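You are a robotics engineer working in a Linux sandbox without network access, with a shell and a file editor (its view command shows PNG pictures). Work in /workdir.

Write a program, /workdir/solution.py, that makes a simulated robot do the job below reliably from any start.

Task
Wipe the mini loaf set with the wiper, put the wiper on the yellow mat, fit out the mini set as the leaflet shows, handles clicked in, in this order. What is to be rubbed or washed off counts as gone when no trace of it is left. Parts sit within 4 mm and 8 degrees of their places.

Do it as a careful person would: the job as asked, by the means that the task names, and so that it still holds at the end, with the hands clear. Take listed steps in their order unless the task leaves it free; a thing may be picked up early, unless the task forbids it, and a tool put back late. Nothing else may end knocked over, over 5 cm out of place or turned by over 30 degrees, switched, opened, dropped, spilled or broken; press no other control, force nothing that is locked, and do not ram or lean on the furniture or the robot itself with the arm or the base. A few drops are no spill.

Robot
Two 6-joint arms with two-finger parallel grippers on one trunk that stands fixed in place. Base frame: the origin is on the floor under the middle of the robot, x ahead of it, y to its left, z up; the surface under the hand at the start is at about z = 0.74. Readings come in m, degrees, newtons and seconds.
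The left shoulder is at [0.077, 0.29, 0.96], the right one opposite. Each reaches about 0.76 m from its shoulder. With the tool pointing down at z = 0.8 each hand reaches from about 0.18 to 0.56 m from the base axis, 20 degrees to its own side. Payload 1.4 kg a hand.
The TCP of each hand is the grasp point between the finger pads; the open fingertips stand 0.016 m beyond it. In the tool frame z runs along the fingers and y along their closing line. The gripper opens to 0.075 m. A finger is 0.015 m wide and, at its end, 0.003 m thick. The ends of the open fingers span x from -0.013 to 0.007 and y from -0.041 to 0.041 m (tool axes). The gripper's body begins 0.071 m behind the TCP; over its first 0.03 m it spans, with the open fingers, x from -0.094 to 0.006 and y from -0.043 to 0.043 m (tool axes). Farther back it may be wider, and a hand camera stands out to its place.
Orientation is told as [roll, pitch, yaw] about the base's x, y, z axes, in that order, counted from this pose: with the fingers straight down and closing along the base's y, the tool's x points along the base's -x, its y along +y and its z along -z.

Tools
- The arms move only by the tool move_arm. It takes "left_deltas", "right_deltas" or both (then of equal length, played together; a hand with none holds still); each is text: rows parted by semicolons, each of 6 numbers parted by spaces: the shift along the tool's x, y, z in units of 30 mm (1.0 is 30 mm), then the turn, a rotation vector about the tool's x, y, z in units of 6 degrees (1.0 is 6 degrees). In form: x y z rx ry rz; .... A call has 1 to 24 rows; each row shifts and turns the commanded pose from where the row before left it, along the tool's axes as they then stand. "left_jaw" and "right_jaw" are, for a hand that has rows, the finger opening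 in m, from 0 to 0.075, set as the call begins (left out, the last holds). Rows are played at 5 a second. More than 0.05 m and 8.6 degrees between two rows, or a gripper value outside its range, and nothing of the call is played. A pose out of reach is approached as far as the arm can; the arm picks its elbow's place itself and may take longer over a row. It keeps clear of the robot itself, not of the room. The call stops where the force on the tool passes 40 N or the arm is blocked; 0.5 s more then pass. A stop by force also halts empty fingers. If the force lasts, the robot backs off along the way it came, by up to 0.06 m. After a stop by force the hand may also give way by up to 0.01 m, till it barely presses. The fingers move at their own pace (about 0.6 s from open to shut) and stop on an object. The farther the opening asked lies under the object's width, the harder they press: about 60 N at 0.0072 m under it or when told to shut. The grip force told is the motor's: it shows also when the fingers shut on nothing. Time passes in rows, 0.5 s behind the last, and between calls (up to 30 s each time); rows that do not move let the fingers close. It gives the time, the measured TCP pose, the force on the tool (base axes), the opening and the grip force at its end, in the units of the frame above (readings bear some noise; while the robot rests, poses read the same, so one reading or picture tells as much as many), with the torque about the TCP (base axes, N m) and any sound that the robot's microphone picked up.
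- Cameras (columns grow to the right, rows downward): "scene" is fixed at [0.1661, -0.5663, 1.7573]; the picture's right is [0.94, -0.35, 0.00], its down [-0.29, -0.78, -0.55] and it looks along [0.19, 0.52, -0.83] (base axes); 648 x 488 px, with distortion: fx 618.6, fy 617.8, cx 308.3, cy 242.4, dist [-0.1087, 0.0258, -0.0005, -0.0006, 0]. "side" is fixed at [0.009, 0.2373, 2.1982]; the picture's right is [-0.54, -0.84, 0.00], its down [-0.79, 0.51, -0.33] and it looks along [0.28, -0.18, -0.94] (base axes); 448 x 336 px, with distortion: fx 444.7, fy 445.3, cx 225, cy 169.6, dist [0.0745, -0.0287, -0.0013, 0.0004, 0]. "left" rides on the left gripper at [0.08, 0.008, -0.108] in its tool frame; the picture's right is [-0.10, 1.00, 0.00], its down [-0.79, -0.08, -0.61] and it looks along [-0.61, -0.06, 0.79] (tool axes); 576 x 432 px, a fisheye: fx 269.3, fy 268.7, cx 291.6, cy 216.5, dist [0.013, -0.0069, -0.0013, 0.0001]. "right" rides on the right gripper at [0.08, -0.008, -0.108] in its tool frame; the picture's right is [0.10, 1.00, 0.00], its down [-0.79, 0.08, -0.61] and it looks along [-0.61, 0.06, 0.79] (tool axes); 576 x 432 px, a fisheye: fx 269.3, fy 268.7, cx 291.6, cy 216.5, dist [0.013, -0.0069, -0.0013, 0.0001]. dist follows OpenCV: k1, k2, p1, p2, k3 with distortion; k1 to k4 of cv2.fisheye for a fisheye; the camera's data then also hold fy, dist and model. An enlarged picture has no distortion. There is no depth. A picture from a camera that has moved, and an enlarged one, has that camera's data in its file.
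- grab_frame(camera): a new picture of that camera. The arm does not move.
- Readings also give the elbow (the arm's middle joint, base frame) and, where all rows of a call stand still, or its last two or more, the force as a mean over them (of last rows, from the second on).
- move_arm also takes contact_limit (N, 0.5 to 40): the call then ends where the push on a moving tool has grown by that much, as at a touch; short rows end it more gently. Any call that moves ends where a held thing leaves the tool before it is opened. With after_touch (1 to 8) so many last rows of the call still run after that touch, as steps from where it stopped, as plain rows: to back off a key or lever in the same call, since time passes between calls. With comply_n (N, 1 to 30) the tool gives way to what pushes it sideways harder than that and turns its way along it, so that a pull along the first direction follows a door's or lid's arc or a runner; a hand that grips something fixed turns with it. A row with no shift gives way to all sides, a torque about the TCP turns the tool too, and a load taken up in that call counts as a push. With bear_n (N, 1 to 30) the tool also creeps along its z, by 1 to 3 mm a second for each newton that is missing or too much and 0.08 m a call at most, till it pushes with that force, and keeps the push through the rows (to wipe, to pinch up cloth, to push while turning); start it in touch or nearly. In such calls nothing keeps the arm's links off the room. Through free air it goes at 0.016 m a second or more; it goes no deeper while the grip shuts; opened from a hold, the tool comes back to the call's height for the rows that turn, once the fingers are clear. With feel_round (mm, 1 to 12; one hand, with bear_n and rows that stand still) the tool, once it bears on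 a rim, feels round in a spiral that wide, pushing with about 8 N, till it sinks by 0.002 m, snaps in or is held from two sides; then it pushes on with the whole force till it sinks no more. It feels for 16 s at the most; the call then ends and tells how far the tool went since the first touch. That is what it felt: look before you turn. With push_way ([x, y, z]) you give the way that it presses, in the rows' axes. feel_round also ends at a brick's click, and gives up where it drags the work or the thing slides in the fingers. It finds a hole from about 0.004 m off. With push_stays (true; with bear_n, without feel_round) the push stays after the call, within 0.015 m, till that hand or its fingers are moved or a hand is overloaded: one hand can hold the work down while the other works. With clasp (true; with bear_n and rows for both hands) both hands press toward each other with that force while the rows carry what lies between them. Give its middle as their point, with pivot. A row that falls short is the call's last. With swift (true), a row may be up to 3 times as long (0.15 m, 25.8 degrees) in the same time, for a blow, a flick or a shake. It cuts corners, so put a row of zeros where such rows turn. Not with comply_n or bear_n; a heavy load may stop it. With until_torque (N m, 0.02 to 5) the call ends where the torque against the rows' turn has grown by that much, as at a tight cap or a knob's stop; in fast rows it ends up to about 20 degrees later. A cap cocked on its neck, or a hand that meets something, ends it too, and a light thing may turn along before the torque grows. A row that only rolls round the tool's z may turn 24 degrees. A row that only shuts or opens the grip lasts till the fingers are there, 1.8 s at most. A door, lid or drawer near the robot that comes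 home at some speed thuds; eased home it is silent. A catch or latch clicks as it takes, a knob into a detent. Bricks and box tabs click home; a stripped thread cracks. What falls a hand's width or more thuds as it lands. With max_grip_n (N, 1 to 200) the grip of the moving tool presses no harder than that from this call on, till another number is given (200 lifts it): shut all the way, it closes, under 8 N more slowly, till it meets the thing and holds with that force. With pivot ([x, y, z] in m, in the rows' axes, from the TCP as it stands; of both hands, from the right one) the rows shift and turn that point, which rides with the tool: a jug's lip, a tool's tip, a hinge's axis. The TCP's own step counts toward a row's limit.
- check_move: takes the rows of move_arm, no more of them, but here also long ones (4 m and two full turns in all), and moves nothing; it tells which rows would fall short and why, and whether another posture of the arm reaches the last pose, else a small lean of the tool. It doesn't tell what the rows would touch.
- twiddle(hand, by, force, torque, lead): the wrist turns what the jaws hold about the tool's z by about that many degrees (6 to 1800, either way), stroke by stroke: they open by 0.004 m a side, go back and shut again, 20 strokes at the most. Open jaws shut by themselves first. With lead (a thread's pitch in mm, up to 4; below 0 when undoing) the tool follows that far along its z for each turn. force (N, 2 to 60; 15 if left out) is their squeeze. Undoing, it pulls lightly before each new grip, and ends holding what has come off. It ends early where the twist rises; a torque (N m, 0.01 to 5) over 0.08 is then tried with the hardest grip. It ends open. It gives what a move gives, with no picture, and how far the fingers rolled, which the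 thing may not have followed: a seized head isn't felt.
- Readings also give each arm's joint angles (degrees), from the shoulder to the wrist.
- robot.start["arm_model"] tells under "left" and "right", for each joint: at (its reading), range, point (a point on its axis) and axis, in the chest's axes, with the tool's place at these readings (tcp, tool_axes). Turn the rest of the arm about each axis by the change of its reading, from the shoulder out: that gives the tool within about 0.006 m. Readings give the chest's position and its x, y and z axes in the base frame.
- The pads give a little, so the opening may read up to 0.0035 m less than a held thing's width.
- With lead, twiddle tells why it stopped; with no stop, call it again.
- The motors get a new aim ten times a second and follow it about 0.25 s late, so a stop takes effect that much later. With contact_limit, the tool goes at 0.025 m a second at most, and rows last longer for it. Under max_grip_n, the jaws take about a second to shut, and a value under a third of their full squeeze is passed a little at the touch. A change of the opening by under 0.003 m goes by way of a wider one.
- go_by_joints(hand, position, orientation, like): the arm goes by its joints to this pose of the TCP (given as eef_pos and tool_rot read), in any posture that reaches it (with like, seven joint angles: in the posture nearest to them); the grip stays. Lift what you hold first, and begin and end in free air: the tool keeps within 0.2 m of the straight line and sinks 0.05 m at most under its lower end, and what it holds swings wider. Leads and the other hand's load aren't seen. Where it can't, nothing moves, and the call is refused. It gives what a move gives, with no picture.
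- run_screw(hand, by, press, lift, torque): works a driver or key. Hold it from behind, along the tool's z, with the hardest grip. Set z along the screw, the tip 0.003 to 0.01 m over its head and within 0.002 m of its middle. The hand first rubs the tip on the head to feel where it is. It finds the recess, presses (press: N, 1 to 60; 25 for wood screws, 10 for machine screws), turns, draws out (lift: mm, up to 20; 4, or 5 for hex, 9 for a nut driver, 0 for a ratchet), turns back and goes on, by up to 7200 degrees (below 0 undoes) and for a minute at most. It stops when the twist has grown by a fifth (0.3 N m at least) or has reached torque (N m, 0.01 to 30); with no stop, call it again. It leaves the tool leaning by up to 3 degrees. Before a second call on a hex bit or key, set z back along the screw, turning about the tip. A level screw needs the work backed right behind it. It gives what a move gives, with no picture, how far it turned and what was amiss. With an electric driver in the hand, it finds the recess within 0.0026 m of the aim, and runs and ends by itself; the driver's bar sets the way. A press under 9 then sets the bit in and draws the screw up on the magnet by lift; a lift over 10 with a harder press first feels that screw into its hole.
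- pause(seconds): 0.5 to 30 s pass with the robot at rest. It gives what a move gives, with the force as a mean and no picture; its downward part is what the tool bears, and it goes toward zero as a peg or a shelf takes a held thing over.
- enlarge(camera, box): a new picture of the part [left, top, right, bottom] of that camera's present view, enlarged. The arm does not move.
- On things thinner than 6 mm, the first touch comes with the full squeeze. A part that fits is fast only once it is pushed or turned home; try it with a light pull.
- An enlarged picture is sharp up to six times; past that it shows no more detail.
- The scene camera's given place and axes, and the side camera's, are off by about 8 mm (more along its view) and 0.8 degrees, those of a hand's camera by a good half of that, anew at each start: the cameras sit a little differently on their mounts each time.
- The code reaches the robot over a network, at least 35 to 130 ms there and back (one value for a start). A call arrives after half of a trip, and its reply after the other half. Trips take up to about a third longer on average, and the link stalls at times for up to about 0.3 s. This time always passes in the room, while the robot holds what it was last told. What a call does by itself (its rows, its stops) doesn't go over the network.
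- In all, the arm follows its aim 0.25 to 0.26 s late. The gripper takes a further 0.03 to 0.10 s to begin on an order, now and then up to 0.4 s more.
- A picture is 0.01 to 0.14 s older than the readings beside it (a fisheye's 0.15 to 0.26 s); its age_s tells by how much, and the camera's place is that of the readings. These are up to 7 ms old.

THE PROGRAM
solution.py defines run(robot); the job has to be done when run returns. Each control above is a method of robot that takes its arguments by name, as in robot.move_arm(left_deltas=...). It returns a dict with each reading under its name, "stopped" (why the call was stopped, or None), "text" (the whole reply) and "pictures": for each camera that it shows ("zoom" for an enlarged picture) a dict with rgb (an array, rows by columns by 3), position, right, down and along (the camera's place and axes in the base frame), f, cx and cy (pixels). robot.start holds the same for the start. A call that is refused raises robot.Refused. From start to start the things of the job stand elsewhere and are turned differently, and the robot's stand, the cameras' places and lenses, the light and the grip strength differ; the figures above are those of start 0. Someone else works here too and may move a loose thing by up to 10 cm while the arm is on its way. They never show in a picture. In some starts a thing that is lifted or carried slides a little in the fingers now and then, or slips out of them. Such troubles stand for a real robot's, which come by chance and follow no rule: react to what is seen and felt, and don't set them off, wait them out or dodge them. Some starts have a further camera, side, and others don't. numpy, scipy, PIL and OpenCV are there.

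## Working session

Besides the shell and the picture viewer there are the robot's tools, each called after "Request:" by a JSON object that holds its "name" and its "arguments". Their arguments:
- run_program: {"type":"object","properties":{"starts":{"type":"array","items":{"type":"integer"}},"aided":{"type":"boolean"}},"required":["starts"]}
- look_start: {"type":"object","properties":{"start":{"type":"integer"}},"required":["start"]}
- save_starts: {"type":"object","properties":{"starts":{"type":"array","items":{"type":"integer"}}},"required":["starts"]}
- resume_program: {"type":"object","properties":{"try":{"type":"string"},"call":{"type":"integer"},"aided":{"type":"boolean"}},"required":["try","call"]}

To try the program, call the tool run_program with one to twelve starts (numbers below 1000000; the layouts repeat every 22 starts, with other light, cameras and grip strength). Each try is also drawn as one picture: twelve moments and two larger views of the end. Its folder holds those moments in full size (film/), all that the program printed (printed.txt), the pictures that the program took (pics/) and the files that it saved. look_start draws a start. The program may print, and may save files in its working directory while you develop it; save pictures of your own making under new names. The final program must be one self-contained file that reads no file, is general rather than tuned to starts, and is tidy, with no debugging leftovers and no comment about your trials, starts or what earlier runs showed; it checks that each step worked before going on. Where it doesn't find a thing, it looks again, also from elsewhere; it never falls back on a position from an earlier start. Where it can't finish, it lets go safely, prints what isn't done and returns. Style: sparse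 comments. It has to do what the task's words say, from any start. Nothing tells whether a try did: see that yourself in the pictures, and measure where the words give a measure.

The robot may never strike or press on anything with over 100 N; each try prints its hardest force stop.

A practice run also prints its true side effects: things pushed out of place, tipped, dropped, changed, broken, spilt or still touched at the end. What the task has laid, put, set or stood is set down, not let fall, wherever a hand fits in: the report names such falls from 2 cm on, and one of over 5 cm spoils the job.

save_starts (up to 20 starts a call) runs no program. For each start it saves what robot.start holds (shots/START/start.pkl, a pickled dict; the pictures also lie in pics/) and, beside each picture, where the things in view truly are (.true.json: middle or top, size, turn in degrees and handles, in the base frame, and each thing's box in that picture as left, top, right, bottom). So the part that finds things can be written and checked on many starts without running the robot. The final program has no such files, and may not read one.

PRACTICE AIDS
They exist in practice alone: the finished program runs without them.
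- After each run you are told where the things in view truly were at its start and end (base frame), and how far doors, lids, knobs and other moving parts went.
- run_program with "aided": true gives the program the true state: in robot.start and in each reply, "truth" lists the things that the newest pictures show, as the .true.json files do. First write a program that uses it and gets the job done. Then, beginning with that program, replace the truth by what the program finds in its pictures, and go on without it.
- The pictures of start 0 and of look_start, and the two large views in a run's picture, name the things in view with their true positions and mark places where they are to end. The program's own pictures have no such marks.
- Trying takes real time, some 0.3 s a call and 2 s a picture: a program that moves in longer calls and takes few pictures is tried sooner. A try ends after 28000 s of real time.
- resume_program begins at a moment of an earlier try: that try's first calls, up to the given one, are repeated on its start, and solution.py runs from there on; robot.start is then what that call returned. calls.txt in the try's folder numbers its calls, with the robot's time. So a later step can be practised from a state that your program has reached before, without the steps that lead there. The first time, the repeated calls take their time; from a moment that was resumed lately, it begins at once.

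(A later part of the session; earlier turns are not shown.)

Request:
{"name": "run_program", "arguments": {"starts": [22,23,25,27,30,31,32,34,35,38,41,42]}}

```text
start 22: the program ran to its end; ended at 990 s after 547 calls; force stops 0; side effects: none; picture: runs/021_start22/film.png
truly, at the start (base frame, m): wiper middle [0.384, -0.266, 0.751]; mini loaf set middle [0.54, 0.01, 0.772], turned -90.0 degrees; yellow mat top [0.385, -0.268, 0.744], turned -90.0 degrees; pierced false floor middle [0.332, 0.114, 0.752], turned -90.0 degrees; tin divider middle [0.522, -0.224, 0.764], turned -90.0 degrees; mini sliding lid middle [0.335, 0.29, 0.755], turned -164.0 degrees; pierced false floor middle [0.342, 0.006, 0.752], turned -101.0 degrees; tin divider middle [0.56, -0.224, 0.764], turned -90.0 degrees; mini sliding lid middle [0.471, 0.281, 0.755], turned 170.0 degrees; pierced false floor middle [0.356, -0.094, 0.752], turned -86.0 degrees; tin divider middle [0.598, -0.224, 0.764], turned -90.0 degrees; mini sliding lid middle [0.647, 0.319, 0.755], turned -114.0 degrees; carrying handle middle [0.56, -0.294, 0.778], turned -90.0 degrees; carrying handle middle [0.56, -0.336, 0.778], turned -90.0 degrees; five-hole plate middle [0.385, -0.485, 0.748], turned -65.0 degrees; red spacer middle [0.325, -0.615, 0.752], turned 180.0 degrees
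truly, at the end (base frame, m): wiper middle [0.381, -0.27, 0.759]; mini loaf set middle [0.541, 0.011, 0.772], turned -90.0 degrees; yellow mat top [0.385, -0.268, 0.744], turned -90.0 degrees; pierced false floor middle [0.541, -0.086, 0.76], turned -90.0 degrees; tin divider middle [0.544, 0.109, 0.775], turned -90.0 degrees; mini sliding lid middle [0.541, 0.109, 0.805], turned -90.0 degrees; pierced false floor middle [0.543, 0.011, 0.76], turned -91.0 degrees; tin divider middle [0.544, 0.011, 0.775], turned -91.0 degrees; mini sliding lid middle [0.541, 0.011, 0.805], turned -90.0 degrees; pierced false floor middle [0.544, 0.108, 0.76], turned -90.0 degrees; tin divider middle [0.541, -0.086, 0.775], turned -91.0 degrees; mini sliding lid middle [0.54, -0.087, 0.805], turned -90.0 degrees; carrying handle middle [0.541, -0.141, 0.798], turned -90.0 degrees; carrying handle middle [0.542, 0.163, 0.798], turned -90.0 degrees; red spacer middle [0.325, -0.615, 0.752], turned 180.0 degrees; five-hole plate middle [0.385, -0.485, 0.748], turned -65.0 degrees
END <function run.<locals>.<lambda> at 0x7fafc3301800>

start 23: the program ran to its end; ended at 1214 s after 543 calls; force stops 0; side effects: none; picture: runs/021_start23/film.png
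truly, at the start (base frame, m): wiper middle [0.384, -0.216, 0.751]; mini loaf set middle [0.54, 0.06, 0.772], turned -90.0 degrees; yellow mat top [0.385, -0.218, 0.744], turned -90.0 degrees; pierced false floor middle [0.354, 0.171, 0.752], turned -86.0 degrees; tin divider middle [0.522, -0.174, 0.764], turned -90.0 degrees; mini sliding lid middle [0.324, 0.307, 0.755], turned -176.0 degrees; pierced false floor middle [0.361, 0.059, 0.752], turned -96.0 degrees; tin divider middle [0.56, -0.174, 0.764], turned -90.0 degrees; mini sliding lid middle [0.452, 0.339, 0.755], turned 179.0 degrees; pierced false floor middle [0.339, -0.039, 0.752], turned -89.0 degrees; tin divider middle [0.598, -0.174, 0.764], turned -90.0 degrees; mini sliding lid middle [0.658, 0.372, 0.755], turned 179.0 degrees; carrying handle middle [0.56, -0.244, 0.778], turned -90.0 degrees; carrying handle middle [0.56, -0.286, 0.778], turned -90.0 degrees; red spacer middle [0.325, -0.565, 0.752], turned 180.0 degrees; five-hole plate middle [0.385, -0.435, 0.748], turned -65.0 degrees
truly, at the end (base frame, m): wiper middle [0.363, -0.223, 0.759]; mini loaf set middle [0.541, 0.058, 0.772], turned -90.0 degrees; yellow mat top [0.385, -0.218, 0.744], turned -90.0 degrees; pierced false floor middle [0.543, -0.039, 0.76], turned -90.0 degrees; tin divider middle [0.522, -0.174, 0.764], turned -90.0 degrees; mini sliding lid middle [0.541, 0.058, 0.805], turned -90.0 degrees; pierced false floor middle [0.541, 0.057, 0.76], turned -90.0 degrees; tin divider middle [0.56, -0.174, 0.764], turned -90.0 degrees; mini sliding lid middle [0.541, 0.155, 0.805], turned -90.0 degrees; pierced false floor middle [0.541, 0.155, 0.76], turned -90.0 degrees; tin divider middle [0.598, -0.174,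 0.764], turned -90.0 degrees; mini sliding lid middle [0.541, -0.04, 0.805], turned -90.0 degrees; carrying handle middle [0.561, -0.249, 0.778], turned -90.0 degrees; carrying handle middle [0.55, -0.326, 0.755], turned -90.0 degrees; red spacer middle [0.325, -0.565, 0.752], turned 180.0 degrees; short silver post middle [0.37, -0.625, 0.771], turned 180.0 degrees
END <function run.<locals>.<lambda> at 0x7f7faafc5800>

start 25: the program ran to its end; ended at 972 s after 514 calls; force stops 0; side effects: none; picture: runs/021_start25/film.png
truly, at the start (base frame, m): wiper middle [0.384, -0.216, 0.751]; mini loaf set middle [0.54, 0.06, 0.772], turned -90.0 degrees; yellow mat top [0.385, -0.218, 0.744], turned -90.0 degrees; pierced false floor middle [0.352, 0.152, 0.752], turned -85.0 degrees; tin divider middle [0.522, -0.174, 0.764], turned -90.0 degrees; mini sliding lid middle [0.328, 0.311, 0.755], turned -15.0 degrees; pierced false floor middle [0.354, 0.051, 0.752], turned -88.0 degrees; tin divider middle [0.56, -0.174, 0.764], turned -90.0 degrees; mini sliding lid middle [0.458, 0.345, 0.755], turned -174.0 degrees; pierced false floor middle [0.354, -0.04, 0.752], turned -83.0 degrees; tin divider middle [0.598, -0.174, 0.764], turned -90.0 degrees; mini sliding lid middle [0.571, 0.331, 0.755], turned 177.0 degrees; carrying handle middle [0.56, -0.244, 0.778], turned -90.0 degrees; carrying handle middle [0.56, -0.286, 0.778], turned -90.0 degrees; red spacer middle [0.325, -0.565, 0.752], turned 180.0 degrees; five-hole plate middle [0.385, -0.435, 0.748], turned -65.0 degrees
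truly, at the end (base frame, m): wiper middle [0.375, -0.218, 0.755]; mini loaf set middle [0.541, 0.058, 0.772], turned -90.0 degrees; yellow mat top [0.385, -0.218, 0.744], turned -90.0 degrees; pierced false floor middle [0.543, -0.038, 0.76], turned -90.0 degrees; mini sliding lid middle [0.54, 0.156, 0.805], turned -90.0 degrees; pierced false floor middle [0.543, 0.057, 0.76], turned -90.0 degrees; tin divider middle [0.543, 0.06, 0.775], turned -90.0 degrees; mini sliding lid middle [0.54, 0.058, 0.805], turned -90.0 degrees; pierced false floor middle [0.541, 0.156, 0.76], turned -90.0 degrees; tin divider middle [0.543, -0.038, 0.775], turned -90.0 degrees; mini sliding lid middle [0.54, -0.039, 0.805], turned -90.0 degrees; carrying handle middle [0.541, -0.094, 0.798], turned -90.0 degrees; carrying handle middle [0.541, 0.21, 0.798], turned -90.0 degrees; red spacer middle [0.325, -0.565, 0.752], turned 180.0 degrees; short silver post middle [0.37, -0.625, 0.771], turned 180.0 degrees; five-hole plate middle [0.385, -0.435, 0.748], turned -65.0 degrees
END <function run.<locals>.<lambda> at 0x7f3929981800>

start 27: the program ran to its end; ended at 983 s after 535 calls; force stops 0; side effects: none; picture: runs/021_start27/film.png
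truly, at the start (base frame, m): wiper middle [0.384, -0.266, 0.751]; mini loaf set middle [0.54, 0.01, 0.772], turned -90.0 degrees; yellow mat top [0.385, -0.268, 0.744], turned -90.0 degrees; pierced false floor middle [0.347, 0.115, 0.752], turned 89.0 degrees; tin divider middle [0.522, -0.224, 0.764], turned -90.0 degrees; mini sliding lid middle [0.343, 0.293, 0.755], turned -173.0 degrees; pierced false floor middle [0.344, 0.038, 0.752], turned -90.0 degrees; tin divider middle [0.56, -0.224, 0.764], turned -90.0 degrees; mini sliding lid middle [0.458, 0.302, 0.755], turned -175.0 degrees; pierced false floor middle [0.357, -0.106, 0.754], turned 58.0 degrees; tin divider middle [0.598, -0.224, 0.764], turned -90.0 degrees; mini sliding lid middle [0.65, 0.269, 0.755], turned 73.0 degrees; carrying handle middle [0.56, -0.294, 0.778], turned -90.0 degrees; carrying handle middle [0.56, -0.336, 0.778], turned -90.0 degrees; five-hole plate middle [0.385, -0.485, 0.748], turned -65.0 degrees
truly, at the end (base frame, m): wiper middle [0.392, -0.261, 0.754]; mini loaf set middle [0.541, 0.008, 0.772], turned -90.0 degrees; yellow mat top [0.385, -0.268, 0.744], turned -90.0 degrees; pierced false floor middle [0.542, 0.007, 0.76], turned 90.0 degrees; tin divider middle [0.543, 0.107, 0.775], turned -90.0 degrees; mini sliding lid middle [0.541, 0.107, 0.805], turned -90.0 degrees; pierced false floor middle [0.544, 0.106, 0.76], turned -90.0 degrees; tin divider middle [0.542, 0.009, 0.775], turned -90.0 degrees; mini sliding lid middle [0.541, 0.009, 0.805], turned -90.0 degrees; pierced false floor middle [0.543, -0.091, 0.76], turned 90.0 degrees; mini sliding lid middle [0.541, -0.09, 0.805], turned -90.0 degrees; carrying handle middle [0.541, -0.144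, 0.798], turned -90.0 degrees; carrying handle middle [0.541, 0.16, 0.798], turned -90.0 degrees; red spacer middle [0.325, -0.615, 0.752], turned 180.0 degrees; five-hole plate middle [0.385, -0.485, 0.748], turned -65.0 degrees; short silver post middle [0.37, -0.675, 0.771], turned 180.0 degrees
END <function run.<locals>.<lambda> at 0x7fb825dbd800>

start 30: the program ran to its end; ended at 955 s after 505 calls; force stops 0; side effects: none; picture: runs/021_start30/film.png
truly, at the start (base frame, m): wiper middle [0.384, -0.216, 0.751]; mini loaf set middle [0.54, 0.06, 0.772], turned -90.0 degrees; yellow mat top [0.385, -0.218, 0.744], turned -90.0 degrees; pierced false floor middle [0.344, 0.151, 0.752], turned -100.0 degrees; tin divider middle [0.522, -0.174, 0.764], turned -90.0 degrees; mini sliding lid middle [0.32, 0.308, 0.755], turned -8.0 degrees; pierced false floor middle [0.36, 0.047, 0.752], turned -88.0 degrees; tin divider middle [0.56, -0.174, 0.764], turned -90.0 degrees; mini sliding lid middle [0.433, 0.333, 0.755], turned -178.0 degrees; pierced false floor middle [0.357, -0.048, 0.752], turned -88.0 degrees; tin divider middle [0.598, -0.174, 0.764], turned -90.0 degrees; mini sliding lid middle [0.662, 0.378, 0.755], turned -79.0 degrees; carrying handle middle [0.56, -0.244, 0.778], turned -90.0 degrees; carrying handle middle [0.56, -0.286, 0.778], turned -90.0 degrees; red spacer middle [0.325, -0.565, 0.752], turned 180.0 degrees; five-hole plate middle [0.385, -0.435, 0.748], turned -65.0 degrees
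truly, at the end (base frame, m): wiper middle [0.39, -0.225, 0.755]; mini loaf set middle [0.541, 0.061, 0.772], turned -90.0 degrees; yellow mat top [0.385, -0.218, 0.744], turned -90.0 degrees; pierced false floor middle [0.542, 0.158, 0.76], turned -90.0 degrees; tin divider middle [0.542, 0.16, 0.775], turned -90.0 degrees; mini sliding lid middle [0.541, 0.158, 0.805], turned -90.0 degrees; pierced false floor middle [0.543, 0.061, 0.76], turned -90.0 degrees; tin divider middle [0.542, 0.062, 0.775], turned -90.0 degrees; mini sliding lid middle [0.54, 0.061, 0.805], turned -90.0 degrees; pierced false floor middle [0.543, -0.036, 0.76], turned -90.0 degrees; tin divider middle [0.542, -0.037, 0.775], turned -90.0 degrees; mini sliding lid middle [0.54, -0.038, 0.805], turned -90.0 degrees; carrying handle middle [0.54, -0.091, 0.798], turned -90.0 degrees; carrying handle middle [0.542, 0.213, 0.798], turned -90.0 degrees; red spacer middle [0.325, -0.565, 0.752], turned 180.0 degrees; short silver post middle [0.37, -0.625, 0.771], turned 180.0 degrees
END <function run.<locals>.<lambda> at 0x7feb65855800>

start 31: the program ran to its end; ended at 933 s after 504 calls; force stops 0; side effects: none; picture: runs/021_start31/film.png
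truly, at the start (base frame, m): wiper middle [0.384, -0.166, 0.751]; mini loaf set middle [0.54, 0.11, 0.772], turned -90.0 degrees; yellow mat top [0.385, -0.168, 0.744], turned -90.0 degrees; pierced false floor middle [0.36, 0.223, 0.752], turned -91.0 degrees; tin divider middle [0.522, -0.124, 0.764], turned -90.0 degrees; mini sliding lid middle [0.304, 0.361, 0.755], turned 176.0 degrees; pierced false floor middle [0.358, 0.13, 0.752], turned -95.0 degrees; tin divider middle [0.56, -0.124, 0.764], turned -90.0 degrees; mini sliding lid middle [0.424, 0.396, 0.755], turned -180.0 degrees; pierced false floor middle [0.348, -0.007, 0.754], turned 124.0 degrees; tin divider middle [0.598, -0.124, 0.764], turned -90.0 degrees; mini sliding lid middle [0.692, 0.406, 0.755], turned 109.0 degrees; carrying handle middle [0.56, -0.194, 0.778], turned -90.0 degrees; carrying handle middle [0.56, -0.236, 0.778], turned -90.0 degrees; red spacer middle [0.325, -0.515, 0.752], turned -180.0 degrees; five-hole plate middle [0.385, -0.385, 0.748], turned -65.0 degrees
truly, at the end (base frame, m): wiper middle [0.378, -0.175, 0.755]; mini loaf set middle [0.541, 0.108, 0.772], turned -90.0 degrees; yellow mat top [0.385, -0.168, 0.744], turned -90.0 degrees; pierced false floor middle [0.543, 0.009, 0.76], turned -90.0 degrees; tin divider middle [0.539, 0.206, 0.775], turned -90.0 degrees; mini sliding lid middle [0.541, 0.107, 0.805], turned -90.0 degrees; pierced false floor middle [0.541, 0.108, 0.76], turned -90.0 degrees; tin divider middle [0.542, 0.107, 0.775], turned -90.0 degrees; mini sliding lid middle [0.54, 0.206, 0.805], turned -90.0 degrees; pierced false floor middle [0.54, 0.206, 0.76], turned 90.0 degrees; mini sliding lid middle [0.541, 0.009, 0.805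], turned -90.0 degrees; carrying handle middle [0.541, 0.26, 0.798], turned -90.0 degrees; carrying handle middle [0.541, -0.044, 0.798], turned -90.0 degrees; red spacer middle [0.325, -0.515, 0.752], turned -180.0 degrees; short silver post middle [0.37, -0.575, 0.771], turned -180.0 degrees; five-hole plate middle [0.385, -0.385, 0.748], turned -65.0 degrees
END <function run.<locals>.<lambda> at 0x7f1f614b5800>

start 32: the program ran to its end; ended at 977 s after 534 calls; force stops 0; side effects: none; picture: runs/021_start32/film.png
truly, at the start (base frame, m): wiper middle [0.384, -0.216, 0.751]; mini loaf set middle [0.54, 0.06, 0.772], turned -90.0 degrees; yellow mat top [0.385, -0.218, 0.744], turned -90.0 degrees; pierced false floor middle [0.362, 0.168, 0.752], turned -87.0 degrees; tin divider middle [0.522, -0.174, 0.764], turned -90.0 degrees; mini sliding lid middle [0.33, 0.353, 0.755], turned 176.0 degrees; pierced false floor middle [0.359, 0.077, 0.752], turned -79.0 degrees; tin divider middle [0.56, -0.174, 0.764], turned -90.0 degrees; mini sliding lid middle [0.448, 0.325, 0.755], turned -174.0 degrees; pierced false floor middle [0.346, -0.026, 0.752], turned -85.0 degrees; tin divider middle [0.598, -0.174, 0.764], turned -90.0 degrees; mini sliding lid middle [0.564, 0.34, 0.755], turned -175.0 degrees; carrying handle middle [0.56, -0.244, 0.778], turned -90.0 degrees; carrying handle middle [0.56, -0.286, 0.778], turned -90.0 degrees; red spacer middle [0.325, -0.565, 0.752], turned 180.0 degrees; five-hole plate middle [0.385, -0.435, 0.748], turned -65.0 degrees
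truly, at the end (base frame, m): wiper middle [0.367, -0.188, 0.759]; mini loaf set middle [0.541, 0.058, 0.772], turned -90.0 degrees; yellow mat top [0.385, -0.218, 0.744], turned -90.0 degrees; pierced false floor middle [0.54, 0.155, 0.76], turned -90.0 degrees; tin divider middle [0.539, 0.155, 0.775], turned -90.0 degrees; mini sliding lid middle [0.541, -0.039, 0.805], turned -90.0 degrees; pierced false floor middle [0.542, 0.057, 0.76], turned -90.0 degrees; tin divider middle [0.541, 0.057, 0.775], turned -90.0 degrees; mini sliding lid middle [0.54, 0.155, 0.805], turned -90.0 degrees; pierced false floor middle [0.54, -0.04, 0.76], turned -91.0 degrees; tin divider middle [0.539, -0.04, 0.775], turned -91.0 degrees; mini sliding lid middle [0.54, 0.058, 0.805], turned -90.0 degrees; carrying handle middle [0.542, -0.094, 0.798], turned -90.0 degrees; carrying handle middle [0.54, 0.21, 0.798], turned -90.0 degrees; red spacer middle [0.325, -0.565, 0.752], turned 180.0 degrees; short silver post middle [0.37, -0.625, 0.771], turned 180.0 degrees
END <function run.<locals>.<lambda> at 0x7f185f581800>

start 34: the program ran to its end; ended at 876 s after 488 calls; force stops 0; side effects: none; picture: runs/021_start34/film.png
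truly, at the start (base frame, m): wiper middle [0.384, -0.116, 0.751]; mini loaf set middle [0.54, 0.16, 0.772], turned -90.0 degrees; yellow mat top [0.385, -0.118, 0.744], turned -90.0 degrees; pierced false floor middle [0.36, 0.242, 0.752], turned 89.0 degrees; tin divider middle [0.522, -0.074, 0.764], turned -90.0 degrees; mini sliding lid middle [0.341, 0.451, 0.755], turned 172.0 degrees; pierced false floor middle [0.365, 0.122, 0.752], turned 72.0 degrees; tin divider middle [0.56, -0.074, 0.764], turned -90.0 degrees; mini sliding lid middle [0.46, 0.429, 0.755], turned -177.0 degrees; pierced false floor middle [0.356, 0.02, 0.752], turned 95.0 degrees; tin divider middle [0.598, -0.074, 0.764], turned -90.0 degrees; mini sliding lid middle [0.64, 0.457, 0.755], turned 70.0 degrees; carrying handle middle [0.56, -0.144, 0.778], turned -90.0 degrees; carrying handle middle [0.56, -0.186, 0.778], turned -90.0 degrees; red spacer middle [0.325, -0.465, 0.752], turned 180.0 degrees; short silver post middle [0.37, -0.525, 0.771], turned 180.0 degrees
truly, at the end (base frame, m): wiper middle [0.384, -0.121, 0.76]; mini loaf set middle [0.541, 0.158, 0.772], turned -90.0 degrees; yellow mat top [0.385, -0.118, 0.744], turned -90.0 degrees; pierced false floor middle [0.539, 0.059, 0.76], turned 90.0 degrees; tin divider middle [0.541, 0.257, 0.775], turned -90.0 degrees; mini sliding lid middle [0.541, 0.157, 0.805], turned -90.0 degrees; pierced false floor middle [0.542, 0.158, 0.76], turned 91.0 degrees; tin divider middle [0.542, 0.157, 0.775], turned -89.0 degrees; mini sliding lid middle [0.54, 0.255, 0.805], turned -90.0 degrees; pierced false floor middle [0.542, 0.255, 0.76], turned 90.0 degrees; tin divider middle [0.539, 0.059, 0.775], turned -90.0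 degrees; mini sliding lid middle [0.541, 0.059, 0.805], turned -90.0 degrees; carrying handle middle [0.542, 0.31, 0.798], turned -90.0 degrees; carrying handle middle [0.541, 0.006, 0.798], turned -90.0 degrees; red spacer middle [0.325, -0.465, 0.752], turned 180.0 degrees; short silver post middle [0.37, -0.525, 0.771], turned 180.0 degrees
END <function run.<locals>.<lambda> at 0x7f23787bd800>

start 35: the program ran to its end; ended at 557 s after 248 calls; force stops 0; side effects: none; picture: runs/021_start35/film.png
truly, at the start (base frame, m): wiper middle [0.384, -0.216, 0.751]; mini loaf set middle [0.54, 0.06, 0.772], turned -90.0 degrees; yellow mat top [0.385, -0.218, 0.744], turned -90.0 degrees; pierced false floor middle [0.349, 0.163, 0.752], turned -80.0 degrees; tin divider middle [0.522, -0.174, 0.764], turned -90.0 degrees; mini sliding lid middle [0.327, 0.321, 0.755], turned -177.0 degrees; pierced false floor middle [0.349, 0.074, 0.752], turned -93.0 degrees; tin divider middle [0.56, -0.174, 0.764], turned -90.0 degrees; mini sliding lid middle [0.447, 0.35, 0.755], turned -176.0 degrees; pierced false floor middle [0.358, -0.05, 0.752], turned -77.0 degrees; tin divider middle [0.598, -0.174, 0.764], turned -90.0 degrees; mini sliding lid middle [0.578, 0.345, 0.755], turned -173.0 degrees; carrying handle middle [0.56, -0.244, 0.778], turned -90.0 degrees; carrying handle middle [0.56, -0.286, 0.778], turned -90.0 degrees; red spacer middle [0.325, -0.565, 0.752], turned 180.0 degrees; five-hole plate middle [0.385, -0.435, 0.748], turned -65.0 degrees
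truly, at the end (base frame, m): wiper middle [0.365, -0.187, 0.759]; mini loaf set middle [0.539, 0.058, 0.772], turned -90.0 degrees; yellow mat top [0.385, -0.218, 0.744], turned -90.0 degrees; pierced false floor middle [0.349, 0.163, 0.752], turned -80.0 degrees; tin divider middle [0.522, -0.174, 0.764], turned -90.0 degrees; mini sliding lid middle [0.327, 0.321, 0.755], turned -177.0 degrees; pierced false floor middle [0.538, 0.056, 0.76], turned -90.0 degrees; tin divider middle [0.56, -0.174, 0.764], turned -90.0 degrees; mini sliding lid middle [0.447, 0.35, 0.755], turned -176.0 degrees; pierced false floor middle [0.54, 0.155, 0.76], turned -90.0 degrees; tin divider middle [0.598, -0.174, 0.764], turned -90.0 degrees; mini sliding lid middle [0.578, 0.345, 0.755], turned -173.0 degrees; carrying handle middle [0.539, -0.094, 0.798], turned -90.0 degrees; carrying handle middle [0.539, 0.21, 0.798], turned -90.0 degrees; red spacer middle [0.325, -0.565, 0.752], turned 180.0 degrees; short silver post middle [0.37, -0.625, 0.771], turned 180.0 degrees
END <function run.<locals>.<lambda> at 0x7fa9d78f9800>

start 38: the program ran to its end; ended at 1002 s after 536 calls; force stops 0; side effects: none; picture: runs/021_start38/film.png
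truly, at the start (base frame, m): wiper middle [0.384, -0.266, 0.751]; mini loaf set middle [0.54, 0.01, 0.772], turned -90.0 degrees; yellow mat top [0.385, -0.268, 0.744], turned -90.0 degrees; pierced false floor middle [0.343, 0.129, 0.752], turned -80.0 degrees; tin divider middle [0.522, -0.224, 0.764], turned -90.0 degrees; mini sliding lid middle [0.327, 0.301, 0.755], turned -180.0 degrees; pierced false floor middle [0.355, 0.01, 0.752], turned -89.0 degrees; tin divider middle [0.56, -0.224, 0.764], turned -90.0 degrees; mini sliding lid middle [0.447, 0.289, 0.755], turned -170.0 degrees; pierced false floor middle [0.345, -0.103, 0.752], turned -85.0 degrees; tin divider middle [0.598, -0.224, 0.764], turned -90.0 degrees; mini sliding lid middle [0.653, 0.297, 0.755], turned 79.0 degrees; carrying handle middle [0.56, -0.294, 0.778], turned -90.0 degrees; carrying handle middle [0.56, -0.336, 0.778], turned -90.0 degrees; five-hole plate middle [0.385, -0.485, 0.748], turned -65.0 degrees; red spacer middle [0.325, -0.615, 0.752], turned 180.0 degrees
truly, at the end (base frame, m): wiper middle [0.387, -0.271, 0.757]; mini loaf set middle [0.541, 0.01, 0.772], turned -90.0 degrees; yellow mat top [0.385, -0.268, 0.744], turned -90.0 degrees; pierced false floor middle [0.544, 0.108, 0.76], turned -90.0 degrees; tin divider middle [0.544, 0.108, 0.775], turned -89.0 degrees; mini sliding lid middle [0.541, 0.011, 0.805], turned -90.0 degrees; pierced false floor middle [0.543, 0.011, 0.76], turned -89.0 degrees; tin divider middle [0.542, 0.009, 0.775], turned -89.0 degrees; mini sliding lid middle [0.54, 0.108, 0.805], turned -90.0 degrees; pierced false floor middle [0.543, -0.088, 0.76], turned -90.0 degrees; tin divider middle [0.542, -0.088, 0.775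], turned -90.0 degrees; mini sliding lid middle [0.541, -0.089, 0.805], turned -90.0 degrees; carrying handle middle [0.541, -0.142, 0.798], turned -90.0 degrees; carrying handle middle [0.542, 0.162, 0.798], turned -90.0 degrees; red spacer middle [0.325, -0.615, 0.752], turned 180.0 degrees; five-hole plate middle [0.385, -0.485, 0.748], turned -65.0 degrees
END <function run.<locals>.<lambda> at 0x7fa03fc85800>

start 41: the program ran to its end; ended at 989 s after 532 calls; force stops 0; side effects: none; picture: runs/021_start41/film.png
truly, at the start (base frame, m): wiper middle [0.384, -0.216, 0.751]; mini loaf set middle [0.54, 0.06, 0.772], turned -90.0 degrees; yellow mat top [0.385, -0.218, 0.744], turned -90.0 degrees; pierced false floor middle [0.352, 0.168, 0.752], turned -79.0 degrees; tin divider middle [0.522, -0.174, 0.764], turned -90.0 degrees; mini sliding lid middle [0.335, 0.314, 0.755], turned -169.0 degrees; pierced false floor middle [0.352, 0.077, 0.752], turned 88.0 degrees; tin divider middle [0.56, -0.174, 0.764], turned -90.0 degrees; mini sliding lid middle [0.47, 0.349, 0.755], turned -177.0 degrees; pierced false floor middle [0.354, -0.024, 0.752], turned -102.0 degrees; tin divider middle [0.598, -0.174, 0.764], turned -90.0 degrees; mini sliding lid middle [0.66, 0.38, 0.755], turned 88.0 degrees; carrying handle middle [0.56, -0.244, 0.778], turned -90.0 degrees; carrying handle middle [0.56, -0.286, 0.778], turned -90.0 degrees; red spacer middle [0.325, -0.565, 0.752], turned -180.0 degrees; five-hole plate middle [0.385, -0.435, 0.748], turned -65.0 degrees
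truly, at the end (base frame, m): wiper middle [0.388, -0.23, 0.755]; mini loaf set middle [0.542, 0.061, 0.772], turned -90.0 degrees; yellow mat top [0.385, -0.218, 0.744], turned -90.0 degrees; pierced false floor middle [0.54, 0.159, 0.76], turned -90.0 degrees; tin divider middle [0.539, 0.16, 0.775], turned -90.0 degrees; mini sliding lid middle [0.541, 0.06, 0.805], turned -90.0 degrees; pierced false floor middle [0.542, 0.062, 0.76], turned 90.0 degrees; tin divider middle [0.541, 0.06, 0.775], turned -90.0 degrees; mini sliding lid middle [0.541, 0.159, 0.805], turned -90.0 degrees; pierced false floor middle [0.543, -0.038, 0.76], turned -90.0 degrees; tin divider middle [0.542, -0.037, 0.775], turned -90.0 degrees; mini sliding lid middle [0.541, -0.038, 0.805], turned -90.0 degrees; carrying handle middle [0.542, -0.091, 0.798], turned -90.0 degrees; carrying handle middle [0.541, 0.213, 0.798], turned -90.0 degrees; red spacer middle [0.325, -0.565, 0.752], turned -180.0 degrees; short silver post middle [0.37, -0.625, 0.771], turned -180.0 degrees
END <function run.<locals>.<lambda> at 0x7fee4e3c5800>

start 42: the program ran to its end; ended at 1001 s after 514 calls; force stops 0; side effects: none; picture: runs/021_start42/film.png
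truly, at the start (base frame, m): wiper middle [0.384, -0.316, 0.751]; mini loaf set middle [0.54, -0.04, 0.772], turned -90.0 degrees; yellow mat top [0.385, -0.318, 0.744], turned -90.0 degrees; pierced false floor middle [0.339, 0.084, 0.752], turned -87.0 degrees; tin divider middle [0.522, -0.274, 0.764], turned -90.0 degrees; mini sliding lid middle [0.327, 0.221, 0.755], turned -175.0 degrees; pierced false floor middle [0.354, -0.025, 0.752], turned -88.0 degrees; tin divider middle [0.56, -0.274, 0.764], turned -90.0 degrees; mini sliding lid middle [0.487, 0.222, 0.755], turned -175.0 degrees; pierced false floor middle [0.396, -0.158, 0.754], turned 18.0 degrees; tin divider middle [0.598, -0.274, 0.764], turned -90.0 degrees; mini sliding lid middle [0.657, 0.273, 0.755], turned 70.0 degrees; carrying handle middle [0.56, -0.344, 0.778], turned -90.0 degrees; carrying handle middle [0.56, -0.386, 0.778], turned -90.0 degrees; five-hole plate middle [0.385, -0.535, 0.748], turned -65.0 degrees; red spacer middle [0.325, -0.665, 0.752], turned 180.0 degrees
truly, at the end (base frame, m): wiper middle [0.365, -0.3, 0.754]; mini loaf set middle [0.541, -0.038, 0.772], turned -90.0 degrees; yellow mat top [0.385, -0.318, 0.744], turned -90.0 degrees; pierced false floor middle [0.543, -0.136, 0.76], turned -90.0 degrees; tin divider middle [0.542, 0.06, 0.775], turned -90.0 degrees; mini sliding lid middle [0.541, -0.038, 0.805], turned -90.0 degrees; pierced false floor middle [0.543, 0.06, 0.76], turned -90.0 degrees; tin divider middle [0.541, -0.039, 0.775], turned -90.0 degrees; mini sliding lid middle [0.541, 0.06, 0.805], turned -90.0 degrees; pierced false floor middle [0.543, -0.038, 0.76], turned 90.0 degrees; tin divider middle [0.543, -0.137, 0.775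], turned -90.0 degrees; mini sliding lid middle [0.541, -0.136, 0.805], turned -90.0 degrees; carrying handle middle [0.541, -0.19, 0.798], turned -90.0 degrees; carrying handle middle [0.541, 0.114, 0.798], turned -90.0 degrees; red spacer middle [0.325, -0.665, 0.752], turned 180.0 degrees; five-hole plate middle [0.385, -0.535, 0.748], turned -65.0 degrees
END <function run.<locals>.<lambda> at 0x7fb526481800>
```

```bash
cd /workdir; ls; wc -l src/*; cat lg; ls runs/021_start23 | head; for s in 22 23 25 27 30 31 32 34 35 38 41 42; do echo "== $s"; grep -nE "FAILED|Traceback|SLIPPED|Error|not done|astray" runs/021_start$s/printed.txt | head -8 | cut -c1-220; done
```

```text
__pycache__
dev.py
ed.py
fake.py
lg
mk
mont.py
old
pics
py
runs
shots
solution.py
src
src_run020
start0
tmp
w
   128 src/a_geom.py
   345 src/b_vision.py
   165 src/c_shapes.py
    90 src/d_belief.py
   236 src/e_arm.py
    68 src/f_kinds.py
   189 src/g_cell.py
   341 src/h_hands.py
   174 src/i_wipe.py
   242 src/j_job.py
    14 src/k_run.py
   153 src/z_dev.py
  2145 total
#!/bin/bash
# lg RUN START [from-pattern] : the log without routine lines
f=$(ls -d /workdir/runs/$(printf %03d $1)_start$2)/log.txt
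sed -n "/${3:-^}/,\$p" $f | grep -vE '^ +(File|~|\^)|^    [a-z(]|^$' | grep -vE "${HIDE:-zzzz}" | cut -c1-${W:-170}
calls.txt
ck111.pkl
ck120.pkl
ck143.pkl
ck169.pkl
ck186.pkl
ck191.pkl
ck205.pkl
ck213.pkl
ck221.pkl
== 22
== 23
== 25
== 27
== 30
== 31
== 32
== 34
== 35
== 38
== 41
== 42
```

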